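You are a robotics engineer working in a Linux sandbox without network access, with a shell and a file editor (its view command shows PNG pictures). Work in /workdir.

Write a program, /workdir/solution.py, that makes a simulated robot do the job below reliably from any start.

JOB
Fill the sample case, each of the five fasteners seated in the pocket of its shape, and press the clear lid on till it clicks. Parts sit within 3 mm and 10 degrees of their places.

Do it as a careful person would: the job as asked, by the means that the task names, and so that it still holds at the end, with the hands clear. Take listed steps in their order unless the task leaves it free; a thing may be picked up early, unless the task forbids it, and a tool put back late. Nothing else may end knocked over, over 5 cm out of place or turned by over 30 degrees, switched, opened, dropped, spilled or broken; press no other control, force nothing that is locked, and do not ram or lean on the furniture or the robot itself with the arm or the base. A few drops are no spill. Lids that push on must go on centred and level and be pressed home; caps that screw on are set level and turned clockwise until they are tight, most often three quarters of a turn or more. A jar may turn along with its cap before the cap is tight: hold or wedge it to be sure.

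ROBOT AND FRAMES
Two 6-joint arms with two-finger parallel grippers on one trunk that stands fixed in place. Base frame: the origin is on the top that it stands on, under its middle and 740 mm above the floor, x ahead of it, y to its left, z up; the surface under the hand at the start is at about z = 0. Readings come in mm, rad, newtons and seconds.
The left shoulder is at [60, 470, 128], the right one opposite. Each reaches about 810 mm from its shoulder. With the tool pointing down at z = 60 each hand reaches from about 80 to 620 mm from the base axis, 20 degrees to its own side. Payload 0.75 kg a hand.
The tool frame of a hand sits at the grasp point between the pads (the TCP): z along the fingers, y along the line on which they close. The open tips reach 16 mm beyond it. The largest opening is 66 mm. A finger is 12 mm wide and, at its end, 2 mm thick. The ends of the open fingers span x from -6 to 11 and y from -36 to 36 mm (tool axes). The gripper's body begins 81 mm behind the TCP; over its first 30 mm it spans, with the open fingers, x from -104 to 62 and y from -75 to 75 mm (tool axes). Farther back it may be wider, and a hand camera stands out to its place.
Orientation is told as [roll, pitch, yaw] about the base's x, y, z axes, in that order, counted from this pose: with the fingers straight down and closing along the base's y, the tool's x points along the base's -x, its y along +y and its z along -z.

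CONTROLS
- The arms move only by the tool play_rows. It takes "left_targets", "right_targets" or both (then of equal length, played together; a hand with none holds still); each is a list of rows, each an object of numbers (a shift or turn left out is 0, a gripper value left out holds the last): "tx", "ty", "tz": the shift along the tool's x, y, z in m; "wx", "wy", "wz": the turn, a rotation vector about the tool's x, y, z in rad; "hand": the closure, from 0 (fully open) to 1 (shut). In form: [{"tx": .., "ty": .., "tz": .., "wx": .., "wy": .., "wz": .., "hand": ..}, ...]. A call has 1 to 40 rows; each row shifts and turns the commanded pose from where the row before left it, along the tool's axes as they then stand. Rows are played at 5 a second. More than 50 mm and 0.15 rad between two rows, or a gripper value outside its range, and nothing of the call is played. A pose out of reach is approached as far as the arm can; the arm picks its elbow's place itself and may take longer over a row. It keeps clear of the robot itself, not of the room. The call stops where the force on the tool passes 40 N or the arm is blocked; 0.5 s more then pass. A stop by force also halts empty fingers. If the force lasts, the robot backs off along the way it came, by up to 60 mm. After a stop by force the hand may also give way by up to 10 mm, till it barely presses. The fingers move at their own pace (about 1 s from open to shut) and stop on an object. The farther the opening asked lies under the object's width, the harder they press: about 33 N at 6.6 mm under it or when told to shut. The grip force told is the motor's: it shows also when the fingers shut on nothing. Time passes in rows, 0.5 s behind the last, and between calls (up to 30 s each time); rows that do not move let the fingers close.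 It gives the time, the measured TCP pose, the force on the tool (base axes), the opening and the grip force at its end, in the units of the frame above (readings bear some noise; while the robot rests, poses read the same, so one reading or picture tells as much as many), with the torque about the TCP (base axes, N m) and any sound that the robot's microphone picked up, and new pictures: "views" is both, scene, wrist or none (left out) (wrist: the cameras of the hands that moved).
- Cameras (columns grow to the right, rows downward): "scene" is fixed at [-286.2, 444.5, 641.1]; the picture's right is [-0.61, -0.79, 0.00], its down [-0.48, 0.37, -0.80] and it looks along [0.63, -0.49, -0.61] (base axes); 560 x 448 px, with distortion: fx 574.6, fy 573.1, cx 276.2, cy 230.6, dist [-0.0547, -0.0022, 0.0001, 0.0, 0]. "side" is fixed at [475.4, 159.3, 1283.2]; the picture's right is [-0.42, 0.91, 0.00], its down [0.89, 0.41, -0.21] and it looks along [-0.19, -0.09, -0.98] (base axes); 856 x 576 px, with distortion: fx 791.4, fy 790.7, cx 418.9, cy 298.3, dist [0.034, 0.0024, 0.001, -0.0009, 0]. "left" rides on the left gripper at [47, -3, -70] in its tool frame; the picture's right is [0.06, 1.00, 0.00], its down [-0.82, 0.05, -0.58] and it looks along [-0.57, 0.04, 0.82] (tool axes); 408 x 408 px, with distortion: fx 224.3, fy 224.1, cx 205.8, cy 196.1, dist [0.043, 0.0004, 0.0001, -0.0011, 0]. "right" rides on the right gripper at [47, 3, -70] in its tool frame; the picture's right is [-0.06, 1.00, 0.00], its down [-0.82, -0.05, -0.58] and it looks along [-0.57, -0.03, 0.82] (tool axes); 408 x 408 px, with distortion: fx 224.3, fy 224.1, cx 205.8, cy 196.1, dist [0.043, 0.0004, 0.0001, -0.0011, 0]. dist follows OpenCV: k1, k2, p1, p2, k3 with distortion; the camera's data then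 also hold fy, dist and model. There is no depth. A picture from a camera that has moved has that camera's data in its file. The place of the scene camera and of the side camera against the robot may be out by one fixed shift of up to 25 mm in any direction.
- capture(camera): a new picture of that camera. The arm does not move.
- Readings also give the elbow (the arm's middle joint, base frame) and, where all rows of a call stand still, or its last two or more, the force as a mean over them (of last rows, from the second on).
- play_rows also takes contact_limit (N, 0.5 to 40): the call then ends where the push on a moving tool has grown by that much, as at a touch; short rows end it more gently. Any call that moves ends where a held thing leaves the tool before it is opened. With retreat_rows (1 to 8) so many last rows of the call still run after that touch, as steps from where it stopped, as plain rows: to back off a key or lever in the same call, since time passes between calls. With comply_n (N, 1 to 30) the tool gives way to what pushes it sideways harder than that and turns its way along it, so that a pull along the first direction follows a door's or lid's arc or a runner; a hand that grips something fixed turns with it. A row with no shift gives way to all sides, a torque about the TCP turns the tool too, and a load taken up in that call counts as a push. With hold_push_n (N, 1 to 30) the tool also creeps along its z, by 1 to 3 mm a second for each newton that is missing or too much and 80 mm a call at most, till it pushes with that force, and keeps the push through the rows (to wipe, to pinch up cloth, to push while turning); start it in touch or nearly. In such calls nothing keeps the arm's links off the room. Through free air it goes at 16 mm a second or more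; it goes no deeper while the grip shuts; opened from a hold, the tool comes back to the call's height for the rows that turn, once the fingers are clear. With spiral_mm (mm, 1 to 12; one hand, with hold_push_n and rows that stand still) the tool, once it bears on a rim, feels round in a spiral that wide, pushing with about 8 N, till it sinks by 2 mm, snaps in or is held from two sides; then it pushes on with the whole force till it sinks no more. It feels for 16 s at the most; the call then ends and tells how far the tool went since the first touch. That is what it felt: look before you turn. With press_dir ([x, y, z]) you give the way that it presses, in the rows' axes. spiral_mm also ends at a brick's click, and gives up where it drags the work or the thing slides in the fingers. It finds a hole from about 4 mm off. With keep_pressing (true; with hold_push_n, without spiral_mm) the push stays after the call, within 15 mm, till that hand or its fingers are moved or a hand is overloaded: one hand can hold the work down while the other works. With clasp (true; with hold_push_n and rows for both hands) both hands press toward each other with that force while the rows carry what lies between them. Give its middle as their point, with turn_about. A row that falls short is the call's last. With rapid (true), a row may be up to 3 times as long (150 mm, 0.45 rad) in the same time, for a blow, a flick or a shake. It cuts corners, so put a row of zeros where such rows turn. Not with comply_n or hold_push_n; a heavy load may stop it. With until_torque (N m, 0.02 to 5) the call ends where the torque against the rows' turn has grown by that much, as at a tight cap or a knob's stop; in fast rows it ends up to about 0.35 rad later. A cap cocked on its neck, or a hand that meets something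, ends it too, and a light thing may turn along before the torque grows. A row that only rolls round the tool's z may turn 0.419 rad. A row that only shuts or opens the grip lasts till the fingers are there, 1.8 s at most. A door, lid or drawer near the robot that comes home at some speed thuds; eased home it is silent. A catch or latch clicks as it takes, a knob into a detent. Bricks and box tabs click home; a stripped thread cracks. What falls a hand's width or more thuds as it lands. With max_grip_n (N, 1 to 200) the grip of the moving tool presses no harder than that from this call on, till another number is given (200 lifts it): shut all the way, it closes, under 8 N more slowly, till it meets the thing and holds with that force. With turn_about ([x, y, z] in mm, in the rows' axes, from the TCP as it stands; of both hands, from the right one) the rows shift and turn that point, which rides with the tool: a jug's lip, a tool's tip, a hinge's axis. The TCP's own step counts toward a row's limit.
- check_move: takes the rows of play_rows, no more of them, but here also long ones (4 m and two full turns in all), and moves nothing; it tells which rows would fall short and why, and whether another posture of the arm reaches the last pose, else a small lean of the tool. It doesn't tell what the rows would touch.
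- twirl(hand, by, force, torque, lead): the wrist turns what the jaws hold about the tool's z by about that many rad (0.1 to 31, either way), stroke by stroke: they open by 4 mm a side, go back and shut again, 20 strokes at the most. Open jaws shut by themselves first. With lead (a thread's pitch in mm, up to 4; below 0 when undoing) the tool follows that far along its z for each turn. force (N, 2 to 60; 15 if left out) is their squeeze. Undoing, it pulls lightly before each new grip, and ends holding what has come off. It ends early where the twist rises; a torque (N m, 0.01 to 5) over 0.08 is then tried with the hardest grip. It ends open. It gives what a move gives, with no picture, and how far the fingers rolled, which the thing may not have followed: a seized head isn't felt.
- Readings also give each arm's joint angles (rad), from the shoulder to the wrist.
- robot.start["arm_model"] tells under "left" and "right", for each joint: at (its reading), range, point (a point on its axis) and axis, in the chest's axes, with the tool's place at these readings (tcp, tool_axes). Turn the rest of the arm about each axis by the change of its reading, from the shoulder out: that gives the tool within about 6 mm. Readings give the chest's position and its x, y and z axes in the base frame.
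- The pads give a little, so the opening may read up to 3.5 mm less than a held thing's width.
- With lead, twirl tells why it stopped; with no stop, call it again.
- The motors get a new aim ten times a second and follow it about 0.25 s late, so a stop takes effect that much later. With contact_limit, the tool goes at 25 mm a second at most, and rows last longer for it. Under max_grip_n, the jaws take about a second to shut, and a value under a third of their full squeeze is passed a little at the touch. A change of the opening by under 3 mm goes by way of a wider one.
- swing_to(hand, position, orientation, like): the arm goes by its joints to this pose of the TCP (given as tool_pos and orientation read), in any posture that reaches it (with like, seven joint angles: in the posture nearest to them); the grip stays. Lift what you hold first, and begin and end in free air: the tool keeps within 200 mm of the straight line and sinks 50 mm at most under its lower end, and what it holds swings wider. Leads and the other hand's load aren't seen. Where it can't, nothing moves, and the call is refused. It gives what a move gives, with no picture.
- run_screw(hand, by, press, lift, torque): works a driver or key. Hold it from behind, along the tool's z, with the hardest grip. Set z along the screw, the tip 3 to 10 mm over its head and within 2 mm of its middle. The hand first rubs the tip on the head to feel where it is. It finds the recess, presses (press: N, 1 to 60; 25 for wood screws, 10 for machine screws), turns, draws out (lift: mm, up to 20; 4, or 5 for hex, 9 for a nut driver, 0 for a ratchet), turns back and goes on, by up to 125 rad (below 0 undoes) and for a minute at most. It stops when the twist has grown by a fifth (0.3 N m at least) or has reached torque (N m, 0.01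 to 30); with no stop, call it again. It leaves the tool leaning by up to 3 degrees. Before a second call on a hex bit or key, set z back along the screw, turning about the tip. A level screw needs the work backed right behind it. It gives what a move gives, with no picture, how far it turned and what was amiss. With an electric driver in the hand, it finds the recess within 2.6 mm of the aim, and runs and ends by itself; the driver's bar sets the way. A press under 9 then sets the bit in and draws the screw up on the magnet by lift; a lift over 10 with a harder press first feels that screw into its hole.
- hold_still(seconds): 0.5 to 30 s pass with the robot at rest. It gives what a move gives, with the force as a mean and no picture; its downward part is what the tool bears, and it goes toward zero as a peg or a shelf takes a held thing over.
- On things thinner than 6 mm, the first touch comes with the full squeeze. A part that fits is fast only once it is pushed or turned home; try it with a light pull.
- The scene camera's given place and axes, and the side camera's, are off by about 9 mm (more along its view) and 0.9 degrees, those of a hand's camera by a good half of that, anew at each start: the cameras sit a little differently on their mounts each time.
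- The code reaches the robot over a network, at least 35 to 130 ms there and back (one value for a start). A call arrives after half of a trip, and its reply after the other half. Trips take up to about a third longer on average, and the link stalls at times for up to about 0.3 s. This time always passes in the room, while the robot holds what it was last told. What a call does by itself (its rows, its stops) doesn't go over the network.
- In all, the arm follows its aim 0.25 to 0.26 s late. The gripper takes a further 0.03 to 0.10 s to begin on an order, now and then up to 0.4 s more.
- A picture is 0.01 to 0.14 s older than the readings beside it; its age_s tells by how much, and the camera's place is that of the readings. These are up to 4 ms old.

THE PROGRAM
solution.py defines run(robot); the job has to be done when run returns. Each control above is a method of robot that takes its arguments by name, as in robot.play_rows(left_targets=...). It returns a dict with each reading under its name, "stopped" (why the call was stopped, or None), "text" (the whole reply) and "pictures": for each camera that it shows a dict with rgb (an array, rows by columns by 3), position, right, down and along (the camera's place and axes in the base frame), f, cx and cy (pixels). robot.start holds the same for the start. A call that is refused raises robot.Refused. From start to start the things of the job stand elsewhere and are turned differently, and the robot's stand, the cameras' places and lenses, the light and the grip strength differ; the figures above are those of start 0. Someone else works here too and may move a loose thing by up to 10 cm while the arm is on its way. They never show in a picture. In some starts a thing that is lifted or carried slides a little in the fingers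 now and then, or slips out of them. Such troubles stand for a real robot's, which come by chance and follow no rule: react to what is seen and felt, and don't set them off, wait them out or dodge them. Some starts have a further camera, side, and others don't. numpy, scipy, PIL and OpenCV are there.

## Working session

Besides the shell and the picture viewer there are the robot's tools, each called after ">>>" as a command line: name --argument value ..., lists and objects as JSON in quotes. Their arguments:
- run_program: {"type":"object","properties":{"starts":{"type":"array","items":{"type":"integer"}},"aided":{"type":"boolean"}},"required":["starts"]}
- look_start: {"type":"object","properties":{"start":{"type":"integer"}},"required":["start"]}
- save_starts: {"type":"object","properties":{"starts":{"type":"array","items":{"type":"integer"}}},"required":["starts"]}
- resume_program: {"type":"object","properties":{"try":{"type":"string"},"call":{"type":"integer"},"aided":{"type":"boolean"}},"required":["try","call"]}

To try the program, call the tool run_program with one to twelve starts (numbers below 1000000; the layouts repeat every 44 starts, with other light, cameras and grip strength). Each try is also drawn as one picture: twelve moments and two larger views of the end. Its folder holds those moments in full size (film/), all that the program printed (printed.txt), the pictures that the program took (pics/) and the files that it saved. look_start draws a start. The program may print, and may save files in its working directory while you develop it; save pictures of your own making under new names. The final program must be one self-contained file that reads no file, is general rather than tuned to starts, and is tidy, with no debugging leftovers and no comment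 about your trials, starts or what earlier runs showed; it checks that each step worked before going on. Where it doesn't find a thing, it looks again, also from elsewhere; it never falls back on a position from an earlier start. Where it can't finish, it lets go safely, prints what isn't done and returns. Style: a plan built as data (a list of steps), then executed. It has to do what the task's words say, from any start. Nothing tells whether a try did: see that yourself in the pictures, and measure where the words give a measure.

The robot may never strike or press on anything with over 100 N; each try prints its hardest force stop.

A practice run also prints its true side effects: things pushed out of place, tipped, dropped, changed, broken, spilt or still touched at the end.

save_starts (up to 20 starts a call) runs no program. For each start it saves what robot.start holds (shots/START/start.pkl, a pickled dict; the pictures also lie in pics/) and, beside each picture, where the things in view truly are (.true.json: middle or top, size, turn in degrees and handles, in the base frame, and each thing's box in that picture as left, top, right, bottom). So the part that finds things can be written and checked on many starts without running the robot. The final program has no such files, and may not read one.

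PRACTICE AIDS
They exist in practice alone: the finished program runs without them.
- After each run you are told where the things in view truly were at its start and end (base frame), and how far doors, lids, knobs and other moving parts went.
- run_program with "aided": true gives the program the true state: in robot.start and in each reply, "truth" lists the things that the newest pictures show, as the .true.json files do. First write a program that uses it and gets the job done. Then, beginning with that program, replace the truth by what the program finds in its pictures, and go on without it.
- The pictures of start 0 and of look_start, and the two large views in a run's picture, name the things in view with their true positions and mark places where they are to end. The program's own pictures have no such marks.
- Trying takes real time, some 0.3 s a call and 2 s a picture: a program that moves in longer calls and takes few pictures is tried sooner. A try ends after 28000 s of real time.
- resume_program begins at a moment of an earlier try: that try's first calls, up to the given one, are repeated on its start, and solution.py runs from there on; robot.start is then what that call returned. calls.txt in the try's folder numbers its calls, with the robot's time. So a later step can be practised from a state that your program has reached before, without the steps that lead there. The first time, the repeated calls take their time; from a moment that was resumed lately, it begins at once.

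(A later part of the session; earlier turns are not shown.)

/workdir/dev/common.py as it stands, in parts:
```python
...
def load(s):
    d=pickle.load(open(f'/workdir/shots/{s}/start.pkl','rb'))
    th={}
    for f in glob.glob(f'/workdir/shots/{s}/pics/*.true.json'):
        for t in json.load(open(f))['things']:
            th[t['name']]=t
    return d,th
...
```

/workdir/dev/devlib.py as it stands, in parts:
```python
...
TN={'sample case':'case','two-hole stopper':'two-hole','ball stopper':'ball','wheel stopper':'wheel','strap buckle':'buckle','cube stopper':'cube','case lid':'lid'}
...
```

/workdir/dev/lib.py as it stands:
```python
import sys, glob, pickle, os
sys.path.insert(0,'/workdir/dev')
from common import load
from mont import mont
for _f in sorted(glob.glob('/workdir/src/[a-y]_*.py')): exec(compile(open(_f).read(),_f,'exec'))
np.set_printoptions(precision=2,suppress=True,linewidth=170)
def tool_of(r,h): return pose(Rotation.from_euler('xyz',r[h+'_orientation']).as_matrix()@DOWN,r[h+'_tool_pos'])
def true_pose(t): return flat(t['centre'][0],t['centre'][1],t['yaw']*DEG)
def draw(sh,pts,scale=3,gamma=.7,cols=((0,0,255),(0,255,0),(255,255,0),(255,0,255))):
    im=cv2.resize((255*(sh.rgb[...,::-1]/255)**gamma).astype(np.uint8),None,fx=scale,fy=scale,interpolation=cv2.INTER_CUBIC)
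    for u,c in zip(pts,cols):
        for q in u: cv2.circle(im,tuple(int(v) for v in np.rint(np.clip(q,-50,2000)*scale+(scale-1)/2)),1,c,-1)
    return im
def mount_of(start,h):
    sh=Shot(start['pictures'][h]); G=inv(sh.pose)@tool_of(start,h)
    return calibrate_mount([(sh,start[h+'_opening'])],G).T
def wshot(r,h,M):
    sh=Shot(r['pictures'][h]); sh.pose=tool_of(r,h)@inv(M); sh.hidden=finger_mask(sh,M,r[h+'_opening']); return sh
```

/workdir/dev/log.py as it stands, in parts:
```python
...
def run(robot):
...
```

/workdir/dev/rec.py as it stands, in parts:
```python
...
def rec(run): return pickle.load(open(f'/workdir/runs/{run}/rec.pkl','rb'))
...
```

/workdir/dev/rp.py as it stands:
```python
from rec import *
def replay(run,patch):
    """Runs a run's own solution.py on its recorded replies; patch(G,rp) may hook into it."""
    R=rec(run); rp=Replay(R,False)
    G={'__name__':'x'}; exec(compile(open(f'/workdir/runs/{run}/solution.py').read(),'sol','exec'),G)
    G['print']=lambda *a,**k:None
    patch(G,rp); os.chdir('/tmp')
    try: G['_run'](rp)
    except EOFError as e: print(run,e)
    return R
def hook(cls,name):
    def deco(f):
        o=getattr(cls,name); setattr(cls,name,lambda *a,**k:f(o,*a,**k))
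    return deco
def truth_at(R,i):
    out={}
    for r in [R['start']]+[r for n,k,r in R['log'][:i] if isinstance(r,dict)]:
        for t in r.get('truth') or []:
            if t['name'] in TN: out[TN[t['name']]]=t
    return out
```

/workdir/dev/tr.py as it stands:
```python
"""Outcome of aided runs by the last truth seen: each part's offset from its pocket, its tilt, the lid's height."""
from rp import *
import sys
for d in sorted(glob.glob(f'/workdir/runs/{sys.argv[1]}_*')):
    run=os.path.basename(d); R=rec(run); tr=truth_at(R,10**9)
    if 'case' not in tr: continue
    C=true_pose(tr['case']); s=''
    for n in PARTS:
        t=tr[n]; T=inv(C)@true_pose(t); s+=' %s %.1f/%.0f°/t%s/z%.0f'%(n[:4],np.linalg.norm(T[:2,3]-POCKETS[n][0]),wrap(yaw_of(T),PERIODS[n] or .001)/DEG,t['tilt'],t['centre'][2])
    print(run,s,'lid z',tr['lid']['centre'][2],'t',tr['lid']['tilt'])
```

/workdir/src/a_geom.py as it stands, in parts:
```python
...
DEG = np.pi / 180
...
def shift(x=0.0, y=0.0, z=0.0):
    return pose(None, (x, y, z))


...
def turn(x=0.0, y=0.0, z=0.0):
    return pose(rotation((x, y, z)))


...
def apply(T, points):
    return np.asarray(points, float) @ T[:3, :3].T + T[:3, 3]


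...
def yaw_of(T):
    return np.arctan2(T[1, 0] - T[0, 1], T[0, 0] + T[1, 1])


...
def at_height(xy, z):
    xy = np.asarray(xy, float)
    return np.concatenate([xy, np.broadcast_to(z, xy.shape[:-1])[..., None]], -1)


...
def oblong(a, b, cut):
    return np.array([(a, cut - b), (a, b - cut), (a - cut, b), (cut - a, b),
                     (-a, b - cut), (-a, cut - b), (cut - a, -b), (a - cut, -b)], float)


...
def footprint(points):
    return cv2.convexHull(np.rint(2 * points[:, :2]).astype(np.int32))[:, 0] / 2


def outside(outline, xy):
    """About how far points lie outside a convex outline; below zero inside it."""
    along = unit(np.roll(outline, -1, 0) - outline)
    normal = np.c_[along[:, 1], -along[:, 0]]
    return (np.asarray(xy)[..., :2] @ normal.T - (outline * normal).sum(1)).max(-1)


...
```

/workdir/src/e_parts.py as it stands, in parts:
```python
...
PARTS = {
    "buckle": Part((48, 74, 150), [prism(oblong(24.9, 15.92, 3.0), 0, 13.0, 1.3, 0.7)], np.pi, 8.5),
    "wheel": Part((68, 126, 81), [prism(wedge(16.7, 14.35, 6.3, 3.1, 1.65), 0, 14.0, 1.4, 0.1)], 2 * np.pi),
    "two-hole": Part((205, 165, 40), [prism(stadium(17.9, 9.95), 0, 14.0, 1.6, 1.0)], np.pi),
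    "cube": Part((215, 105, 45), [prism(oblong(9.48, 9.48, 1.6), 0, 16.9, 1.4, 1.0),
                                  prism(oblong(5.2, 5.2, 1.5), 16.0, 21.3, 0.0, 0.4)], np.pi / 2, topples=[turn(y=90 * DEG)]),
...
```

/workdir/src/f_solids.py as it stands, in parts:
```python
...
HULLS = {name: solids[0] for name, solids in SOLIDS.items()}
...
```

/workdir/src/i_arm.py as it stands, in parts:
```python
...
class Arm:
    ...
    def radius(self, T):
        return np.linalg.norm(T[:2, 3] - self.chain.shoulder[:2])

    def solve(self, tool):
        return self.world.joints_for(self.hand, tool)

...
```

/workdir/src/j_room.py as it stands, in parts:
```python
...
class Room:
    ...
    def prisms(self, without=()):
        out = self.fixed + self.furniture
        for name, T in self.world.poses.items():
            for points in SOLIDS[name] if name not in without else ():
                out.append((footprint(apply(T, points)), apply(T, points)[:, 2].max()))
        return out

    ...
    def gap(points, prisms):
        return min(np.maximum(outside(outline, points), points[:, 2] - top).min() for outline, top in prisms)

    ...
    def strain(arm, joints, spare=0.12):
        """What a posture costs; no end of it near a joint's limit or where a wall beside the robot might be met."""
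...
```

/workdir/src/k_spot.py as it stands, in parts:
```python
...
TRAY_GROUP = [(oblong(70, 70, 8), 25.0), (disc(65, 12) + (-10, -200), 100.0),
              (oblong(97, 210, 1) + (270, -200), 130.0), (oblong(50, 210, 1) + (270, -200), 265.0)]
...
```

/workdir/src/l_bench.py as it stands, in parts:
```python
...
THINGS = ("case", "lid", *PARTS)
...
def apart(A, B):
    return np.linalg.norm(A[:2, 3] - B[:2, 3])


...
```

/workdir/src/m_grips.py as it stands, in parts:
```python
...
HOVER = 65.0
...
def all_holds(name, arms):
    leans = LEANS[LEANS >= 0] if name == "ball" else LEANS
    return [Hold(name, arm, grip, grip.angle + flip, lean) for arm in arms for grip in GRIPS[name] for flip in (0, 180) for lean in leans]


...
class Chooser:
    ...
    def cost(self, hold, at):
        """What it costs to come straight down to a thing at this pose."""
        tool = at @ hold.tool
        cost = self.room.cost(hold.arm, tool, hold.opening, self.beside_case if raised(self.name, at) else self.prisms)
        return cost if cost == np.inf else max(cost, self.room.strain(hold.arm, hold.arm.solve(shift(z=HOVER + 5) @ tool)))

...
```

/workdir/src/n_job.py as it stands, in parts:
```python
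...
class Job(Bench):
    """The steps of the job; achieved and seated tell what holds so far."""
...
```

>>> run_program --starts '[37,41,35]' --aided true

```text
start 37: the program ran to its end; ended at 467 s after 411 calls; force stops 0; side effects: none; picture: runs/037_start37/film.png
truly, at the start (base frame, mm): sample case middle [227.0, 196.0, 11.0], turned 8.0 degrees; two-hole stopper middle [181.0, 55.0, 7.0], turned -174.0 degrees; ball stopper middle [72.0, 14.0, 11.0], turned -14.0 degrees; wheel stopper middle [161.0, 375.0, 7.0], turned -48.0 degrees; strap buckle middle [252.0, 43.0, 7.0], turned 53.0 degrees; cube stopper middle [376.0, 284.0, 11.0], turned 129.0 degrees; case lid middle [461.0, 129.0, 25.0], turned 92.0 degrees; leaflet middle [554.0, -480.0, 133.0], turned -90.0 degrees; dispenser foot middle [275.0, -480.0, 49.0], turned -90.0 degrees; scrap tray middle [285.0, -280.0, 13.0], turned -90.0 degrees; stock carton middle [595.0, 420.0, 60.0], turned -88.0 degrees
truly, at the end (base frame, mm): sample case middle [227.0, 199.0, 11.0], turned 8.0 degrees; two-hole stopper middle [170.0, 164.0, 22.0], turned -171.0 degrees; ball stopper middle [232.0, 173.0, 26.0], turned 163.0 degrees; wheel stopper middle [292.0, 183.0, 22.0], turned 8.0 degrees; strap buckle middle [162.0, 216.0, 22.0], turned 8.0 degrees; cube stopper middle [284.0, 234.0, 26.0], turned -82.0 degrees; case lid middle [227.0, 199.0, 34.0], turned 8.0 degrees; leaflet middle [554.0, -480.0, 133.0], turned -90.0 degrees; dispenser foot middle [275.0, -480.0, 49.0], turned -90.0 degrees; stock carton middle [595.0, 420.0, 60.0], turned -88.0 degrees; scrap tray middle [285.0, -280.0, 13.0], turned -90.0 degrees; stock carton middle [605.0, 150.0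, 50.0], turned -93.0 degrees
The case is filled and its lid has clicked home.

start 41: the program ran to its end; ended at 755 s after 588 calls; force stops 0; side effects: none; picture: runs/037_start41/film.png
truly, at the start (base frame, mm): sample case middle [222.0, 85.0, 11.0], turned 43.0 degrees; two-hole stopper middle [555.0, 9.0, 7.0], turned -42.0 degrees; ball stopper middle [521.0, -142.0, 11.0], turned -3.0 degrees; wheel stopper middle [163.0, 245.0, 7.0], turned 161.0 degrees; strap buckle middle [423.0, -52.0, 7.0], turned 49.0 degrees; cube stopper middle [333.0, 314.0, 11.0], turned -68.0 degrees; case lid middle [417.0, 104.0, 25.0], turned 88.0 degrees; scrap tray middle [335.0, -280.0, 13.0], turned -90.0 degrees; stock carton middle [655.0, 150.0, 50.0], turned -93.0 degrees; dispenser foot middle [325.0, -480.0, 49.0], turned -90.0 degrees
truly, at the end (base frame, mm): sample case middle [222.0, 85.0, 11.0], turned 43.0 degrees; two-hole stopper middle [528.0, 25.0, 7.0], turned -47.0 degrees; ball stopper middle [241.0, 65.0, 26.0], turned 25.0 degrees; wheel stopper middle [285.0, 109.0, 22.0], turned 43.0 degrees; strap buckle middle [159.0, 62.0, 22.0], turned 43.0 degrees; cube stopper middle [249.0, 147.0, 26.0], turned 133.0 degrees; case lid middle [463.0, 89.0, 25.0], turned 81.0 degrees; dispenser foot middle [325.0, -480.0, 49.0], turned -90.0 degrees; scrap tray middle [335.0, -280.0, 13.0], turned -90.0 degrees; leaflet middle [604.0, -480.0, 133.0], turned -90.0 degrees; spool middle [305.0, -650.0, 29.0], turned -90.0 degrees; stock carton middle [645.0, 420.0, 60.0], turned -88.0 degrees; empty spool middle [415.0, -720.0, 29.0], turned -90.0 degrees; stock carton middle [655.0, 150.0, 50.0], turned -93.0 degrees
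seat the two-hole: the fingers missed the two-hole
seat the two-hole: the fingers missed the two-hole
seat the two-hole: the fingers missed the two-hole
seat the two-hole: the two-hole is nowhere to be seen
seat the two-hole: the fingers missed the two-hole
seat the two-hole: the two-hole is nowhere to be seen
seat the two-hole: the two-hole is nowhere to be seen
seat the two-hole: the two-hole is nowhere to be seen
Not done: seat the two-hole; check the filling; press the lid on

start 35: the program ran to its end; ended at 643 s after 511 calls; force stops 0; side effects: none; picture: runs/037_start35/film.png
truly, at the start (base frame, mm): sample case middle [422.0, 159.0, 11.0], turned 2.0 degrees; two-hole stopper middle [442.0, -12.0, 7.0], turned 1.0 degrees; ball stopper middle [248.0, 39.0, 11.0], turned -84.0 degrees; wheel stopper middle [341.0, 291.0, 7.0], turned 45.0 degrees; strap buckle middle [383.0, -124.0, 7.0], turned -135.0 degrees; cube stopper middle [219.0, -16.0, 11.0], turned -132.0 degrees; case lid middle [219.0, 248.0, 25.0], turned -89.0 degrees; scrap tray middle [335.0, -280.0, 13.0], turned -90.0 degrees; stock carton middle [645.0, 420.0, 60.0], turned -88.0 degrees; stock carton middle [655.0, 150.0, 50.0], turned -93.0 degrees
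truly, at the end (base frame, mm): sample case middle [422.0, 159.0, 11.0], turned 2.0 degrees; two-hole stopper middle [361.0, 131.0, 22.0], turned 1.0 degrees; ball stopper middle [423.0, 134.0, 26.0], turned 161.0 degrees; wheel stopper middle [484.0, 136.0, 22.0], turned 1.0 degrees; strap buckle middle [359.0, 184.0, 22.0], turned -178.0 degrees; cube stopper middle [482.0, 188.0, 26.0], turned -88.0 degrees; case lid middle [422.0, 159.0, 34.0], turned 2.0 degrees; dispenser foot middle [325.0, -480.0, 49.0], turned -90.0 degrees; scrap tray middle [335.0, -280.0, 13.0], turned -90.0 degrees; leaflet middle [604.0, -480.0, 133.0], turned -90.0 degrees; spool middle [305.0, -650.0, 29.0], turned -90.0 degrees; stock carton middle [645.0, 420.0, 60.0], turned -88.0 degrees; empty spool middle [415.0, -720.0, 29.0], turned -90.0 degrees; stock carton middle [655.0, 150.0, 50.0], turned -93.0 degrees
seat the ball: the ball isn't where it was
check the filling: not seated: ball
The case is filled and its lid has clicked home.
```

```bash
cd /workdir; cd dev; python3 tr.py 037; cd ..; grep -v "find \(case\|lid\)" runs/037_start41/exp.txt | grep -n "two-hole\|>>\|opening" | cut -c1-210 | head -40; echo; grep -A40 "pick ball" runs/037_start35/exp.txt | cut -c1-190 | head -70; cat dev/show.py
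```

```text
037_start35  buck 1.2/0°/t0/z22 whee 1.2/-1°/t0/z22 two- 0.2/-1°/t0/z22 cube 1.4/0°/t0/z26 ball 1.0/0°/t0/z26 lid z 34.0 t 0
037_start37  buck 0.1/0°/t0/z22 whee 1.1/0°/t0/z22 two- 1.0/1°/t0/z22 cube 1.0/0°/t0/z26 ball 1.4/0°/t1/z26 lid z 34.0 t 0
037_start41  buck 0.3/0°/t0/z22 whee 0.7/0°/t0/z22 two- 333.6/-90°/t0/z7 cube 0.9/0°/t0/z26 ball 1.6/-0°/t2/z26 lid z 25.0 t 0
3:35   find two-hole (547,7,0,75°) (561,9,-0,136°) calls 3 two- 0.40/31 two- 0.71/54 two- 0.53/42 two- 0.74/56
8:68     opening 30.7 tips 3.8 [ 0.00  0.00  0.00  0.00  0.00  0.00] buck 0.99/165 buck 1.00/200 buck 1.00/190
13:105     opening 30.7 tips 4.8 [ 0.00  0.00  0.00  0.00  0.00  0.00] buck 1.00/118 buck 1.00/165 buck 1.00/162
21:153     opening 32.9 tips 5.4 [ 0.00  0.00  0.00  0.00  0.00  0.00] whee 0.98/106 whee 1.00/149 whee 1.00/112
27:185   find two-hole (558,6,-0,136°) (558,6,-0,137°) calls 3 two- 0.78/62 two- 0.46/38 two- 0.84/68 two- 0.83/67
28:186   pick two-hole left (559,7,-0,137°) lean 30 r 681 t=264
29:207     opening 36.9   two- 0.81/107 two- 0.78/107
30:207 >> seat the two-hole: the fingers missed the two-hole
31:211   find two-hole (559,6,0,137°) (553,10,-0,137°) calls 3 two- 0.77/67 two- 0.78/68
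32:212   pick two-hole left (553,10,-0,137°) lean 30 r 675 t=290
33:235     opening 36.9   two- 0.80/106 two- 0.73/101
34:235 >> seat the two-hole: the fingers missed the two-hole
35:239   find two-hole (553,10,0,137°) (549,17,-0,136°) calls 3 two- 0.78/69 two- 0.78/69
36:240   pick two-hole left (549,17,-0,136°) lean 30 r 666 t=320
37:263     opening 36.9   two- 0.82/107 two- 0.69/94
38:263 >> seat the two-hole: the fingers missed the two-hole
39:309   find two-hole (549,17,0,137°) (549,17,0,137°) calls 45
40:309 >> seat the two-hole: the two-hole is nowhere to be seen
41:335   find two-hole (549,17,0,137°) (543,21,-0,137°) calls 26 two- 0.74/63 two- 0.73/62
42:336   pick two-hole left (543,21,-0,137°) lean 30 r 659 t=439
43:361     opening 36.9   two- 0.82/108 two- 0.69/93
44:361 >> seat the two-hole: the fingers missed the two-hole
45:401   find two-hole (543,21,0,137°) (543,21,0,137°) calls 39
46:401 >> seat the two-hole: the two-hole is nowhere to be seen
47:443   find two-hole (543,21,0,137°) (543,21,0,137°) calls 42
48:443 >> seat the two-hole: the two-hole is nowhere to be seen
49:482   find two-hole (543,21,0,137°) (543,21,0,137°) calls 39
50:482 >> seat the two-hole: the two-hole is nowhere to be seen
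53:497     opening 17.7 tips 8.0 [ 0.00  0.00  0.00  0.00  0.00  0.00] cube 1.00/81 cube 1.00/103 cube 1.00/64
61:548     opening 17.4 tips 5.9 [ 0.00  0.00  0.00  0.00  0.00  0.00] ball 1.00/68 ball 1.00/93 ball 0.98/61
67:588 >> Not done: seat the two-hole; check the filling; press the lid on

272   pick ball left (251,36,-0,4°) lean 0 r 474 t=335
276     opening 36.0   ball 1.00/65 ball 0.00/0
276 >> seat the ball: the ball isn't where it was
280   find ball (251,37,-0,4°) (189,35,-0,3°) calls 3 ball 0.63/31 ball 0.61/31 ball 0.87/41 ball 0.91/42 ball 0.98/46
281   pick ball left (189,35,-0,3°) lean 0 r 454 t=351
292     opening 17.5 tips 5.4 [ 0.00  0.00  0.00  0.00  0.00  0.00] ball 1.00/69 ball 1.00/71 ball 1.00/51
295     sight  slid [-0.02 -0.05  0.01 -0.21 -0.02  0.00] F-2 tips 5.4 ball 0.90/47 case 1.00/81
297     sight [-0.51  0.66 25.43  0.30  0.27 -0.34] [-0.35  0.50 25.20  0.22  0.25 -0.20] F2 tips 5.2 ball 1.00/51 case 0.95/83
301     sight [-0.28 -0.24 10.90  0.21  0.32 -0.11] [-0.17 -0.38 10.62  0.07  0.28 -0.07] F3 tips 5.1 ball 1.00/51 case 0.94/72
314     sight [-0.15 -0.07  2.29  0.12  0.16  0.30] [-0.32 -0.26  2.12  0.01  0.20  0.45] F2 tips 5.1 ball 1.00/52 case 0.92/60
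327     seat ball True 0.96/68 [ 0.79 -1.76 -0.03]
330   find lid (223,245,-0,91°) (223,245,-0,91°) calls 3 lid 0.07/26 lid 0.07/22 lid 0.08/23 lid 0.07/21 lid 0.91/243
333     seat buckle True 1.00/40 [-0.20  0.03  0.35]
333     seat wheel True 1.00/61 [ 0.39  0.05 -0.13]
333     seat two-hole True 1.00/31 [-0.19 -0.26 -0.71]
333     seat cube True 1.00/35 [ 0.19  0.40  0.52]
333     seat ball True 1.00/38 [ 0.03  0.04  0.07]
336     seat buckle True 1.00/53 [-0.10  0.00  0.26]
336     seat wheel True 1.00/30 [-0.30  0.04  0.72]
336     seat two-hole True 1.00/34 [-0.15  0.26 -0.50]
336     seat cube True 1.00/28 [ 0.08  0.29  0.31]
336     seat ball True 1.00/30 [ 0.23  0.04 -0.20]
342 >> check the filling: not seated: ball
345   find ball (426,132,15,-178° TILT 0) (426,132,16,-179° TILT 1) calls 3 ball 0.72/48 ball 0.74/48 ball 0.56/34 ball 0.74/49 ball 0.95/57
352   pick ball left (425,133,15,-179° TILT 8) lean 10 r 497 t=439
364     opening 17.5 tips -1.1 [ 0.00  0.00  0.00  0.00  0.00  0.00] ball 0.98/52 ball 0.86/48 ball 0.31/19 ball 0.19/10 ball 0.22/12 ball 0.65/34
379   set down ball (448,242,0,180°)
382   find ball (448,242,0,180°) (446,241,-0,179°) calls 3 ball 0.77/44 ball 0.75/43 ball 0.77/43 ball 0.77/44 ball 1.00/54
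383   pick ball left (446,241,-0,179°) lean 0 r 449 t=481
394     opening 17.3 tips 5.5 [ 0.00  0.00  0.00  0.00  0.00  0.00] ball 0.96/64 ball 1.00/72 ball 0.98/48
397     sight  slid [-0.17 -0.02  0.04  0.01  0.17  0.02] F0 tips 5.5 ball 0.90/43 case 0.99/85
399     sight [-0.46  1.02 25.65  0.05  0.06  0.08] [-0.51  0.87 25.41  0.13  0.19  0.09] F3 tips 5.4 ball 1.00/48 case 0.98/93
403     sight [ 0.33 -1.01 10.79 -0.20 -0.08 -0.32] [ 0.37 -0.98 10.63 -0.18 -0.08 -0.31] F2 tips 5.3 ball 1.00/48 case 0.85/67
421     sight [ 0.81  1.34  1.61  0.12  0.09 -0.35] [ 0.71  1.57  1.43  0.08  0.19 -0.27] F3 tips 5.3 ball 1.00/29 case 0.90/80
430     seat ball True 1.00/69 [-0.48  0.26  0.12]
433   find lid (223,245,-0,91°) (223,245,-0,91°) calls 3 lid 0.08/27 lid 0.05/14 lid 0.09/28 lid 0.08/24 lid 0.89/237
436     seat buckle True 1.00/40 [-0.43 -0.24 -0.25]
436     seat wheel True 1.00/40 [ 0.06 -0.57  0.74]
436     seat two-hole True 1.00/31 [ 0.13 -0.50  0.48]
436     seat cube True 1.00/34 [-0.33 -0.00  0.18]
436     seat ball True 1.00/38 [ 0.23 -0.22 -0.10]
439     seat buckle True 1.00/54 [ 0.04  0.15  0.50]
439     seat wheel True 1.00/30 [-0.24  0.50 -1.07]
439     seat two-hole True 1.00/34 [-0.28  0.38  0.13]
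439     seat cube True 1.00/27 [ 0.49  0.30  0.11]
439     seat ball True 1.00/29 [-0.54 -0.21  0.12]
448   find lid (223,245,-0,91°) (223,245,-0,91°) calls 3 lid 0.91/257 lid 0.92/258 lid 0.22/30 lid 0.11/34 lid 0.91/257
449   pick lid left (223,245,-0,91°) lean 0 r 278 t=566
460     opening 13.4 tips 37.6 [ 0.00  0.00  0.00  0.00  0.00  0.00] lid 0.74/247 lid 0.83/240 lid 0.92/184
463     sight  slid [ 0.20  0.02  0.12  0.09 -0.43 -0.03] F-3 tips 37.4 lid 0.83/165 case 0.98/83
465     sight [ 0.02  1.20 30.96  0.33 -0.02 -0.07] [ 0.20  1.17 30.47  0.32 -0.14 -0.03] F3 tips 37.4 lid 0.80/159 lid 0.80/160 case 0.96/78
469     sight [-0.61  0.77 17.24  0.08 -0.08 -0.05] [-0.39  0.61 17.21  0.07 -0.22 -0.07] F2 tips 37.2 lid 0.81/162 case 0.93/37
490     sight [ 0.02  0.05  7.81 -0.21  0.18  0.02] [-0.05 -0.12  7.60 -0.14  0.21 -0.20] F1 tips 37.1 lid 0.82/164 case 0.86/25
503   ! ['heard: snap'] [421.52 155.79 62.23] [-5.00  3.20 21.40]
511 >> The case is filled and its lid has clicked home.
511 cpu 60
from rec import *
import sys
R=rec(sys.argv[1]); P=pics(R)
a=int(sys.argv[2]) if len(sys.argv)>2 else 0; b=int(sys.argv[3]) if len(sys.argv)>3 else 10**9
ims=[]
for i,h,p in P:
    if a<=i<=b:
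        im=bgr(p,.7).copy(); cv2.putText(im,'%d %s'%(i,h[0]),(5,20),0,.7,(0,0,255),2); ims.append(im)
n=3 if len(ims)<=9 else 4
ims=ims[-12:]
while len(ims)%n: ims.append(ims[0]*0)
cv2.imwrite('/workdir/view/a.png',np.vstack([np.hstack(ims[i:i+n]) for i in range(0,len(ims),n)]))
```

```bash
cd /workdir; grep -A2 "pick two" runs/035_start41/exp.txt | cut -c1-170; grep "find two" runs/035_start41/exp.txt | cut -c1-170; head -8 runs/037_start41/exp.txt | cut -c1-170; sed -n 186,208p runs/037_start41/calls.txt | cut -c1-220; cd dev; python3 show.py 037_start41 183 212
```

```text
170   pick two-hole right (563,7,0,138°) lean 38 r 694 t=230
180     opening 34.4 tips 6.0 [ 0.13 -1.13  0.69  1.11 -0.14  0.33] two- 1.00/85 two- 0.98/164 two- 0.98/123
183     sight  slid [-0.03  0.18 -0.18  0.09  0.05  0.00] F-1 tips 6.2 two- 1.00/126 case 0.98/150
40   find two-hole (573,-12,0,135°) (564,9,-0,137°) calls 3 two- 1.00/90 two- 1.00/89
168   find two-hole (563,7,0,138°) (563,7,0,138°) calls 3 two- 1.00/80 two- 1.00/80
24   find lid (407,113,0,82°) (423,104,0,87°) calls 3 lid 0.93/183 lid 0.91/179 lid 0.93/183
28   find buckle (429,-61,0,45°) (424,-51,-0,44°) calls 4 buck 1.00/113 buck 1.00/113
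32   find wheel (153,253,0,158°) (167,246,0,160°) calls 4 whee 1.00/91 whee 1.00/91
35   find two-hole (547,7,0,75°) (561,9,-0,136°) calls 3 two- 0.40/31 two- 0.71/54 two- 0.53/42 two- 0.74/56
38   find cube (327,312,0,15°) (338,314,-0,21°) calls 3 cube 0.72/48 cube 0.53/36 cube 0.79/54 cube 0.71/48 cube 1.00/66
42   find ball (518,-159,-0,0°) (525,-145,-0,8°) calls 4 ball 0.79/46 ball 0.75/44 ball 0.74/43 ball 0.77/44 ball 0.98/53
46   find case (227,86,-0,41°) (227,86,-0,41°) calls 4 case 0.99/264 case 0.60/176 case 0.99/264
50   find buckle (426,-54,0,44°) (427,-56,-0,44°) calls 4 buck 1.00/110 buck 1.00/110
186 264.7 s check_move
187 266.2 s play_rows
188 267.0 s play_rows
189 268.5 s play_rows
190 269.3 s play_rows
191 270.4 s play_rows
192 271.9 s play_rows
193 273.4 s play_rows
194 274.2 s play_rows
195 275.2 s play_rows
196 276.3 s play_rows
197 277.3 s play_rows
198 278.2 s play_rows
199 279.0 s play_rows
200 279.8 s play_rows
201 280.6 s play_rows
202 281.5 s play_rows
203 282.3 s play_rows
204 283.2 s play_rows
205 284.6 s play_rows
206 285.4 s play_rows
207 286.9 s play_rows
208 287.9 s play_rows
```

View /workdir/view/a.png

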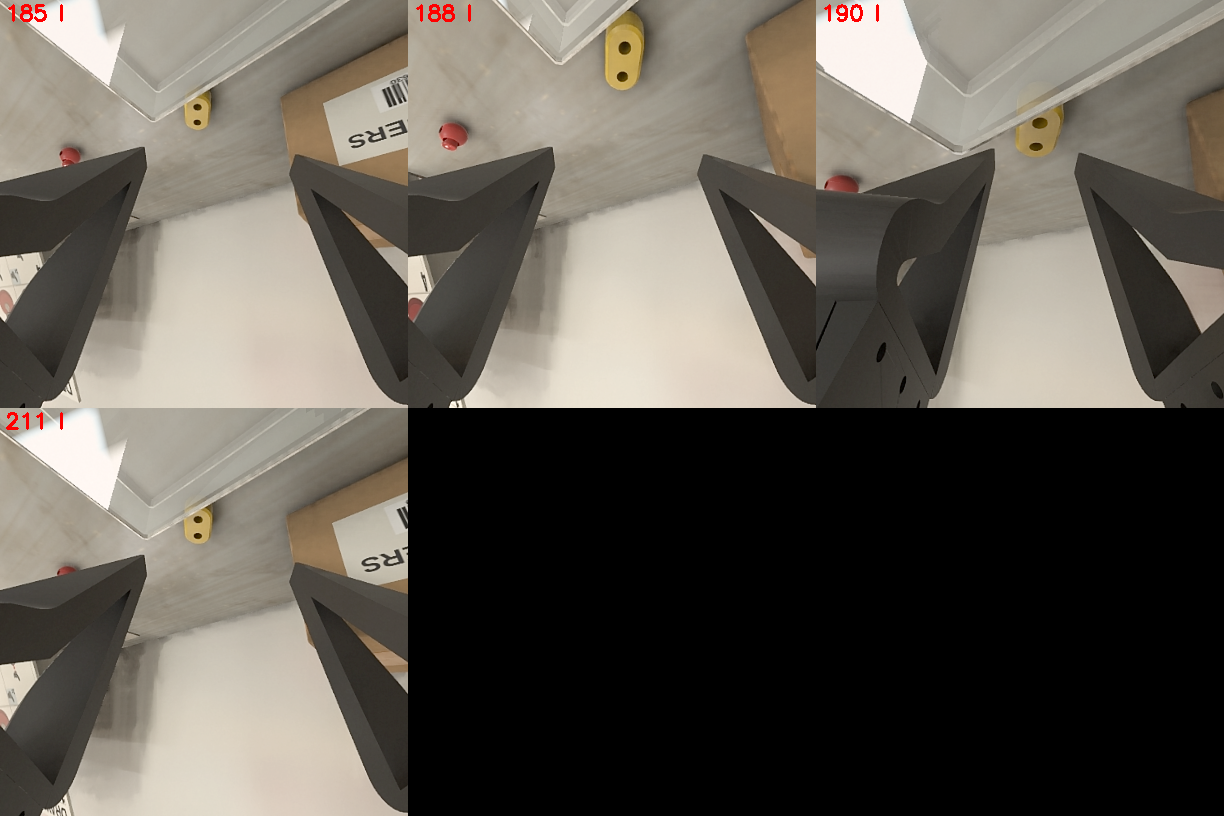

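```bash
cd /workdir/dev; cat > tt.py <<'E'
"""Truth changes over a run."""
from rp import *
import sys
R=rec(sys.argv[1]); last={}
for i,r in enumerate([R['start']]+[r for n,k,r in R['log']]):
    if isinstance(r,dict):
        for t in r.get('truth') or []:
            v=np.r_[t['centre'],t['yaw']]
            if (len(sys.argv)<3 or any(a in t['name'] for a in sys.argv[2:])) and (t['name'] not in last or np.abs(v-last[t['name']]).max()>1.5): print(i,t['name'],t['centre'],t['yaw'],t['tilt']); last[t['name']]=v
E
python3 tt.py 037_start41 lid two-; python3 - <<'E'
from rp import *
R=rec('037_start41')
for i in range(186,208):
    r=R['log'][i][2]; print(i+1,r['left_tool_pos'],r['left_ft_force'],r['left_opening'])
E
```

```text
0 two-hole stopper [555.0, 9.0, 7.0] -42.0 0
0 case lid [417.0, 104.0, 25.0] 88.0 0
34 case lid [476.0, 92.0, 25.0] 87.0 0
196 two-hole stopper [553.0, 9.0, 7.0] -42.0 0
200 two-hole stopper [552.0, 11.0, 7.0] -42.0 0
202 two-hole stopper [550.0, 12.0, 7.0] -42.0 0
207 case lid [473.0, 92.0, 25.0] 86.0 0
220 two-hole stopper [550.0, 14.0, 7.0] -42.0 1
223 two-hole stopper [548.0, 15.0, 7.0] -42.0 1
226 two-hole stopper [547.0, 17.0, 7.0] -42.0 1
230 two-hole stopper [545.0, 19.0, 7.0] -42.0 0
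233 case lid [471.0, 91.0, 25.0] 85.0 0
251 two-hole stopper [543.0, 20.0, 7.0] -43.0 0
255 two-hole stopper [541.0, 21.0, 7.0] -43.0 0
257 two-hole stopper [540.0, 23.0, 7.0] -43.0 0
261 case lid [468.0, 89.0, 25.0] 83.0 0
263 case lid [466.0, 89.0, 25.0] 82.0 0
345 two-hole stopper [533.0, 19.0, 7.0] -47.0 0
349 two-hole stopper [532.0, 21.0, 7.0] -47.0 0
352 two-hole stopper [530.0, 22.0, 7.0] -47.0 0
356 two-hole stopper [529.0, 24.0, 7.0] -47.0 0
359 case lid [464.0, 89.0, 25.0] 81.0 0
187 [557.5, 16.3, 89.1] [-12.0, 11.9, -2.2] 65.7
188 [557.8, 16.0, 88.9] [-12.9, 11.7, -1.8] 65.7
189 [556.5, 13.7, 38.5] [1.4, -1.8, 2.9] 36.9
190 [556.5, 13.7, 38.2] [1.7, -1.2, 3.1] 36.9
191 [558.3, 13.0, 34.2] [5.0, -5.0, 6.4] 36.9
192 [559.9, 13.4, 31.9] [9.0, -7.2, 11.1] 36.6
193 [556.0, 10.3, 29.6] [0.8, -1.9, 5.6] 0.0
194 [556.0, 10.3, 29.5] [0.2, -1.3, 7.3] 0.0
195 [555.9, 10.3, 29.5] [0.2, -1.6, 6.5] 0.0
196 [555.1, 11.1, 29.5] [-0.5, -0.3, 6.3] 0.0
197 [554.1, 12.1, 29.7] [-4.7, 3.7, 3.3] 0.0
198 [554.0, 12.3, 29.7] [-0.2, -0.1, 3.5] 0.0
199 [553.8, 12.4, 29.7] [1.4, -1.6, 2.9] 0.0
200 [553.6, 12.5, 29.6] [1.6, -1.0, 2.5] 0.0
201 [553.2, 12.9, 29.6] [-2.3, 2.0, 2.6] 0.0
202 [552.4, 13.8, 29.8] [-3.4, 3.5, 1.1] 0.0
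203 [551.8, 14.1, 29.9] [-7.0, 7.4, 0.0] 0.0
204 [551.9, 14.0, 31.6] [-8.5, 8.9, -1.5] 0.0
205 [558.2, 19.8, 32.6] [-1.2, 1.0, 0.8] 36.9
206 [558.1, 19.6, 32.6] [-0.4, 2.1, 0.6] 36.9
207 [552.1, 15.6, 66.3] [0.9, -1.5, -3.9] 36.9
208 [551.4, 16.3, 76.8] [-6.2, 7.0, -3.1] 36.9
```

```bash
cd /workdir/dev; sed -i "s/v=np.r_\[t\['centre'\],t\['yaw'\]\]/v=np.r_[t['centre'],t['yaw'],t['tilt']]/" tt.py; python3 tt.py 037_start35 ball | sed -n 1,40p | tr '\n' ';'; python3 show.py 037_start35 337 380
```

```text
0 ball stopper [248.0, 39.0, 11.0] -84.0 0;275 ball stopper [185.0, 37.0, 11.0] -89.0 0;294 ball stopper [422.0, 136.0, 93.0] 91.0 1;296 ball stopper [423.0, 133.0, 51.0] 90.0 0;298 ball stopper [423.0, 134.0, 42.0] 90.0 0;299 ball stopper [423.0, 134.0, 38.0] 90.0 0;301 ball stopper [423.0, 134.0, 36.0] 90.0 0;303 ball stopper [423.0, 134.0, 34.0] 90.0 1;305 ball stopper [422.0, 134.0, 31.0] 90.0 1;308 ball stopper [424.0, 132.0, 31.0] 91.0 0;311 ball stopper [423.0, 133.0, 29.0] 90.0 0;315 ball stopper [423.0, 133.0, 27.0] 90.0 0;323 ball stopper [422.0, 135.0, 27.0] 90.0 1;324 ball stopper [422.0, 135.0, 26.0] 89.0 8;362 ball stopper [426.0, 135.0, 30.0] 71.0 19;366 ball stopper [443.0, 253.0, 70.0] 70.0 2;368 ball stopper [443.0, 246.0, 29.0] 69.0 3;369 ball stopper [443.0, 245.0, 22.0] 69.0 3;370 ball stopper [444.0, 245.0, 16.0] 70.0 3;371 ball stopper [443.0, 245.0, 13.0] 70.0 3;376 ball stopper [441.0, 245.0, 13.0] 69.0 3;377 ball stopper [442.0, 244.0, 11.0] 69.0 0;392 ball stopper [440.0, 244.0, 11.0] 69.0 1;396 ball stopper [424.0, 137.0, 93.0] 163.0 1;398 ball stopper [424.0, 134.0, 51.0] 162.0 1;400 ball stopper [422.0, 133.0, 38.0] 162.0 1;402 ball stopper [422.0, 133.0, 36.0] 162.0 1;408 ball stopper [423.0, 133.0, 34.0] 161.0 1;415 ball stopper [423.0,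 133.0, 31.0] 161.0 1;417 ball stopper [424.0, 133.0, 29.0] 161.0 1;420 ball stopper [424.0, 132.0, 27.0] 161.0 1;427 ball stopper [423.0, 134.0, 26.0] 161.0 0;
```

View /workdir/view/a.png

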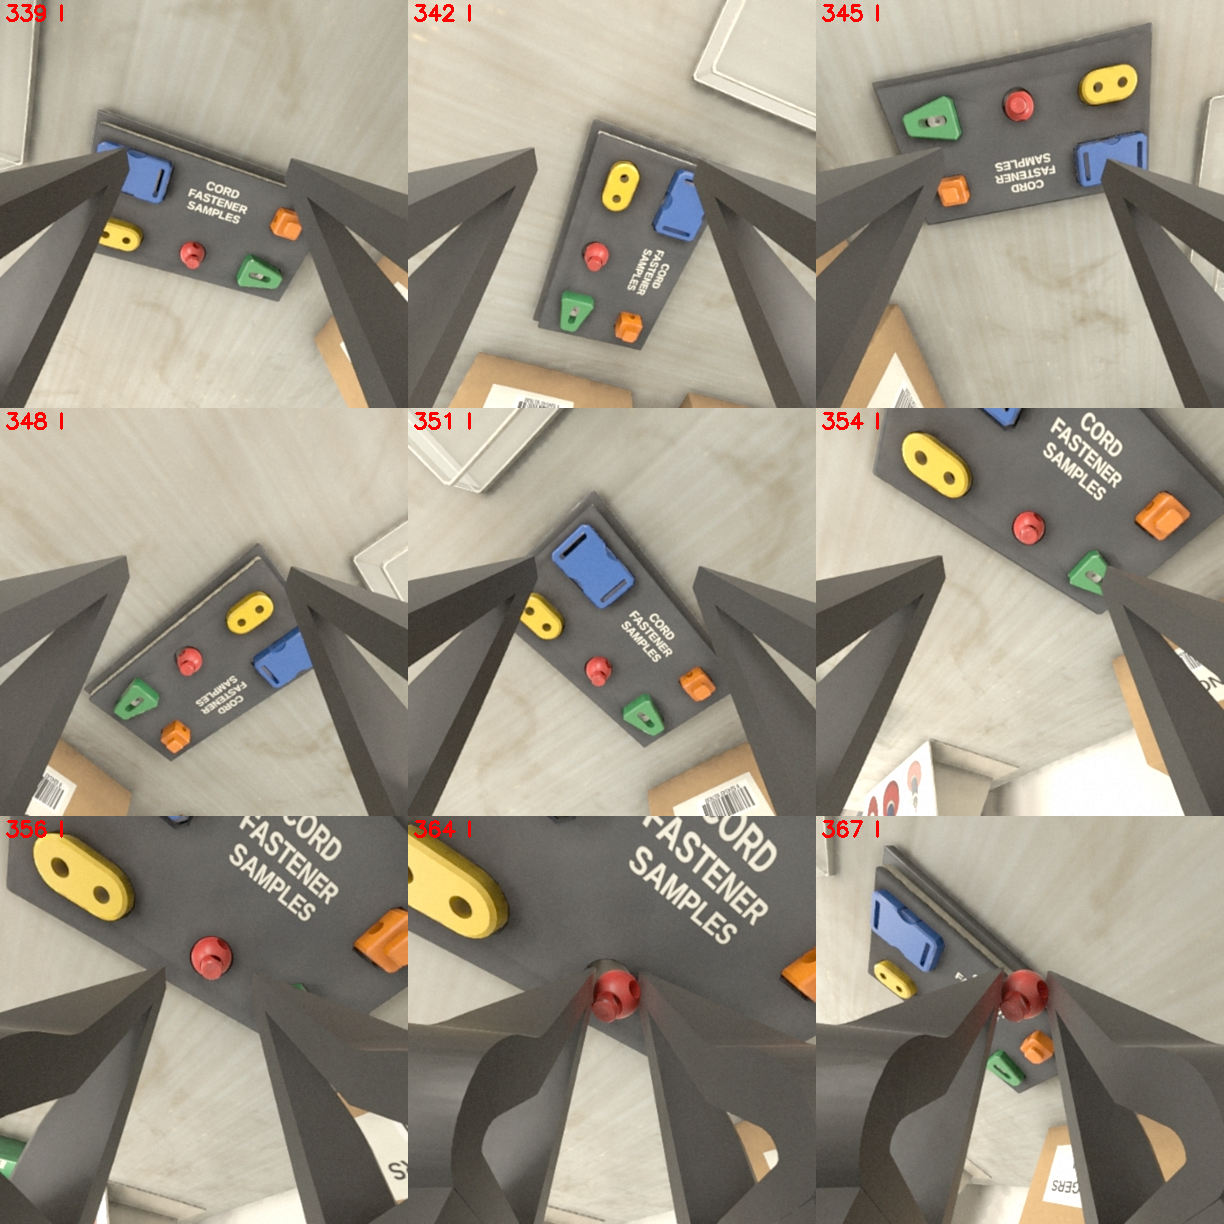

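```bash
cd /workdir/dev; cat > t71.py <<'E'
"""How often a shifted thing leaves a fastener without a hold."""
from rec import *
import json,sys
def truth(k):
    out={}
    for f in glob.glob(f'/workdir/shots/{k}/pics/*.true.json'):
        d=json.load(open(f))
        for t in (d if isinstance(d,list) else d['things']): out[t['name']+('%d'%t['size'][0] if 'carton' in t['name'] else '')]=t
    return out
def box(t,m=0): return apply(true_pose(t),at_height(oblong(t['size'][0]/2+m,t['size'][1]/2+m,.1+m/2),0.))[:,:2]
def job(k):
    class R: pass
    R.start=pickle.load(open(f'/workdir/shots/{k}/start.pkl','rb')); J=Job(R); tr=truth(k)
    for n,t in tr.items():
        if n in TN: J.poses[TN[n]]=true_pose(t)
    cart=[box(t,25) for n,t in tr.items() if 'carton' in n]; J.room.furniture=[(footprint(np.concatenate(cart)),125.)] if cart else []
    J.room.furniture+=[(o+tr['scrap tray']['centre'][:2],h) for o,h in TRAY_GROUP]
    J.area=footprint(np.concatenate([apply(T, HULLS[name]) for name, T in J.poses.items()]))
    return J,tr
def can(J,name,without=()):
    at=J.poses[name]; prisms=J.room.prisms([name,*without])
    return any(J.room.cost(h.arm,at@h.tool,h.opening,prisms)<np.inf and J.room.strain(h.arm,h.arm.solve(shift(z=HOVER+5)@at@h.tool))<np.inf for h in H[name])
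if __name__=='__main__':
  rng=np.random.default_rng(int(sys.argv[1])); tot=Counter(); bad=Counter()
  for k in range(int(sys.argv[1]),44,2):
    J,tr=job(k); H={n:sorted(all_holds(n,J.arms),key=lambda h:h.cost) for n in THINGS}
    if len(J.poses)<7: continue
    for name in THINGS:
        home=J.poses[name]; real=[(box(t),200) for n,t in tr.items() if TN.get(n)!=name]+J.room.fixed
        others=np.concatenate([at_height(box(t),0.) for n,t in tr.items() if TN.get(n)!=name])
        for _ in range(10):
            a=rng.uniform(0,7); at=shift(*(rng.uniform(50,100)*np.array([np.cos(a),np.sin(a)])))@home@turn(z=rng.uniform(-.2,.2))
            if J.room.gap(apply(at,HULLS[name])*(1,1,0),real)<10 or outside(footprint(apply(at,HULLS[name])),others).min()<10: continue
            tot[name]+=1; J.poses[name]=at
            for n in THINGS[1:]:
                if apart(J.poses[n],at)<260 and not can(J,n):
                    why=next((w for w in (tuple(PARTS),('lid',),('case',),THINGS) if can(J,n,w)),('fixed',)); why='parts' if len(why)==5 else 'all' if len(why)==7 else why[0]
                    bad[why]+=1; T=J.poses[n]
                    if why!='parts': print(k,'moved',name,'| no hold:',n,T[:2,3].round(),'yaw %.0f'%(yaw_of(T)/DEG),'r',[round(a.radius(T)) for a in J.arms],why,'furn %.0f'%min(outside(o,T[:2,3]) for o,_ in J.room.furniture),flush=True)
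        J.poses[name]=home
  print(dict(tot),sum(tot.values()),dict(bad))
E
(timeout 560 python3 t71.py 0 > /tmp/m0 & timeout 560 python3 t71.py 1 > /tmp/m1; wait); cat /tmp/m0 /tmp/m1
```

```text
0 moved cube | no hold: cube [563. 250.] yaw 69 r [549, 878] fixed furn -7
0 moved cube | no hold: cube [573. 260.] yaw 59 r [554, 892] fixed furn -17
0 moved cube | no hold: cube [561. 273.] yaw 54 r [538, 897] fixed furn -6
0 moved cube | no hold: cube [598. 272.] yaw 67 r [573, 916] fixed furn -42
4 moved ball | no hold: ball [553.  78.] yaw -44 r [630, 737] fixed furn 11
12 moved cube | no hold: cube [541. 339.] yaw -124 r [499, 941] fixed furn 11
12 moved cube | no hold: cube [532. 375.] yaw -131 r [481, 967] fixed furn 20
12 moved cube | no hold: cube [530. 380.] yaw -136 r [479, 971] fixed furn 21
12 moved cube | no hold: cube [526. 400.] yaw -133 r [471, 987] fixed furn 25
14 moved wheel | no hold: cube [530. 314.] yaw -102 r [495, 914] lid furn 24
14 moved wheel | no hold: cube [530. 314.] yaw -102 r [495, 914] lid furn 24
14 moved wheel | no hold: cube [530. 314.] yaw -102 r [495, 914] lid furn 24
14 moved wheel | no hold: cube [530. 314.] yaw -102 r [495, 914] lid furn 24
14 moved wheel | no hold: cube [530. 314.] yaw -102 r [495, 914] lid furn 24
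14 moved cube | no hold: cube [580. 261.] yaw -91 r [560, 897] fixed furn -24
18 moved wheel | no hold: wheel [522. 280.] yaw -64 r [499, 881] fixed furn -0
18 moved wheel | no hold: wheel [514. 296.] yaw -70 r [486, 890] fixed furn 9
{'case': 102, 'lid': 79, 'buckle': 171, 'wheel': 183, 'two-hole': 165, 'cube': 158, 'ball': 169} 1027 {'fixed': 12, 'lid': 5}
5 moved buckle | no hold: buckle [591.  13.] yaw 17 r [700, 718] fixed furn 25
5 moved buckle | no hold: buckle [584.  25.] yaw 28 r [687, 721] fixed furn 14
5 moved buckle | no hold: buckle [578.  24.] yaw 18 r [683, 716] fixed furn 15
5 moved buckle | no hold: buckle [577.  26.] yaw 28 r [681, 717] fixed furn 13
9 moved lid | no hold: lid [498.  -6.] yaw 121 r [647, 639] fixed furn 96
9 moved two-hole | no hold: two-hole [22. 84.] yaw 86 r [388, 555] fixed furn 315
15 moved buckle | no hold: buckle [507. 134.] yaw -66 r [559, 751] lid furn 54
19 moved lid | no hold: ball [531.  13.] yaw 163 r [656, 675] lid furn 51
19 moved ball | no hold: ball [577.  37.] yaw 173 r [674, 725] fixed furn 2
21 moved case | no hold: two-hole [521. 109.] yaw -120 r [585, 740] case furn 41
21 moved two-hole | no hold: two-hole [569. 130.] yaw -127 r [612, 787] fixed furn -7
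21 moved two-hole | no hold: two-hole [548. 198.] yaw -111 r [558, 827] fixed furn 11
21 moved cube | no hold: cube [555. 291.] yaw 114 r [526, 907] fixed furn 0
21 moved cube | no hold: cube [541. 364.] yaw 111 r [493, 963] fixed furn 11
21 moved cube | no hold: cube [555. 367.] yaw 105 r [505, 972] fixed furn -3
31 moved cube | no hold: cube [521. 275.] yaw 69 r [500, 876] fixed furn -13
31 moved cube | no hold: cube [501. 136.] yaw 80 r [554, 750] fixed furn 12
31 moved cube | no hold: cube [515. 278.] yaw 77 r [494, 875] fixed furn -7
41 moved two-hole | no hold: two-hole [500.  79.] yaw -36 r [588, 704] lid furn 66
41 moved two-hole | no hold: two-hole [623.  22.] yaw -51 r [719, 748] fixed furn 14
43 moved lid | no hold: lid [510.  52.] yaw -73 r [614, 689] fixed furn 55
{'case': 114, 'lid': 121, 'buckle': 154, 'wheel': 180, 'two-hole': 158, 'cube': 175, 'ball': 169} 1071 {'fixed': 17, 'lid': 3, 'case': 1}
```

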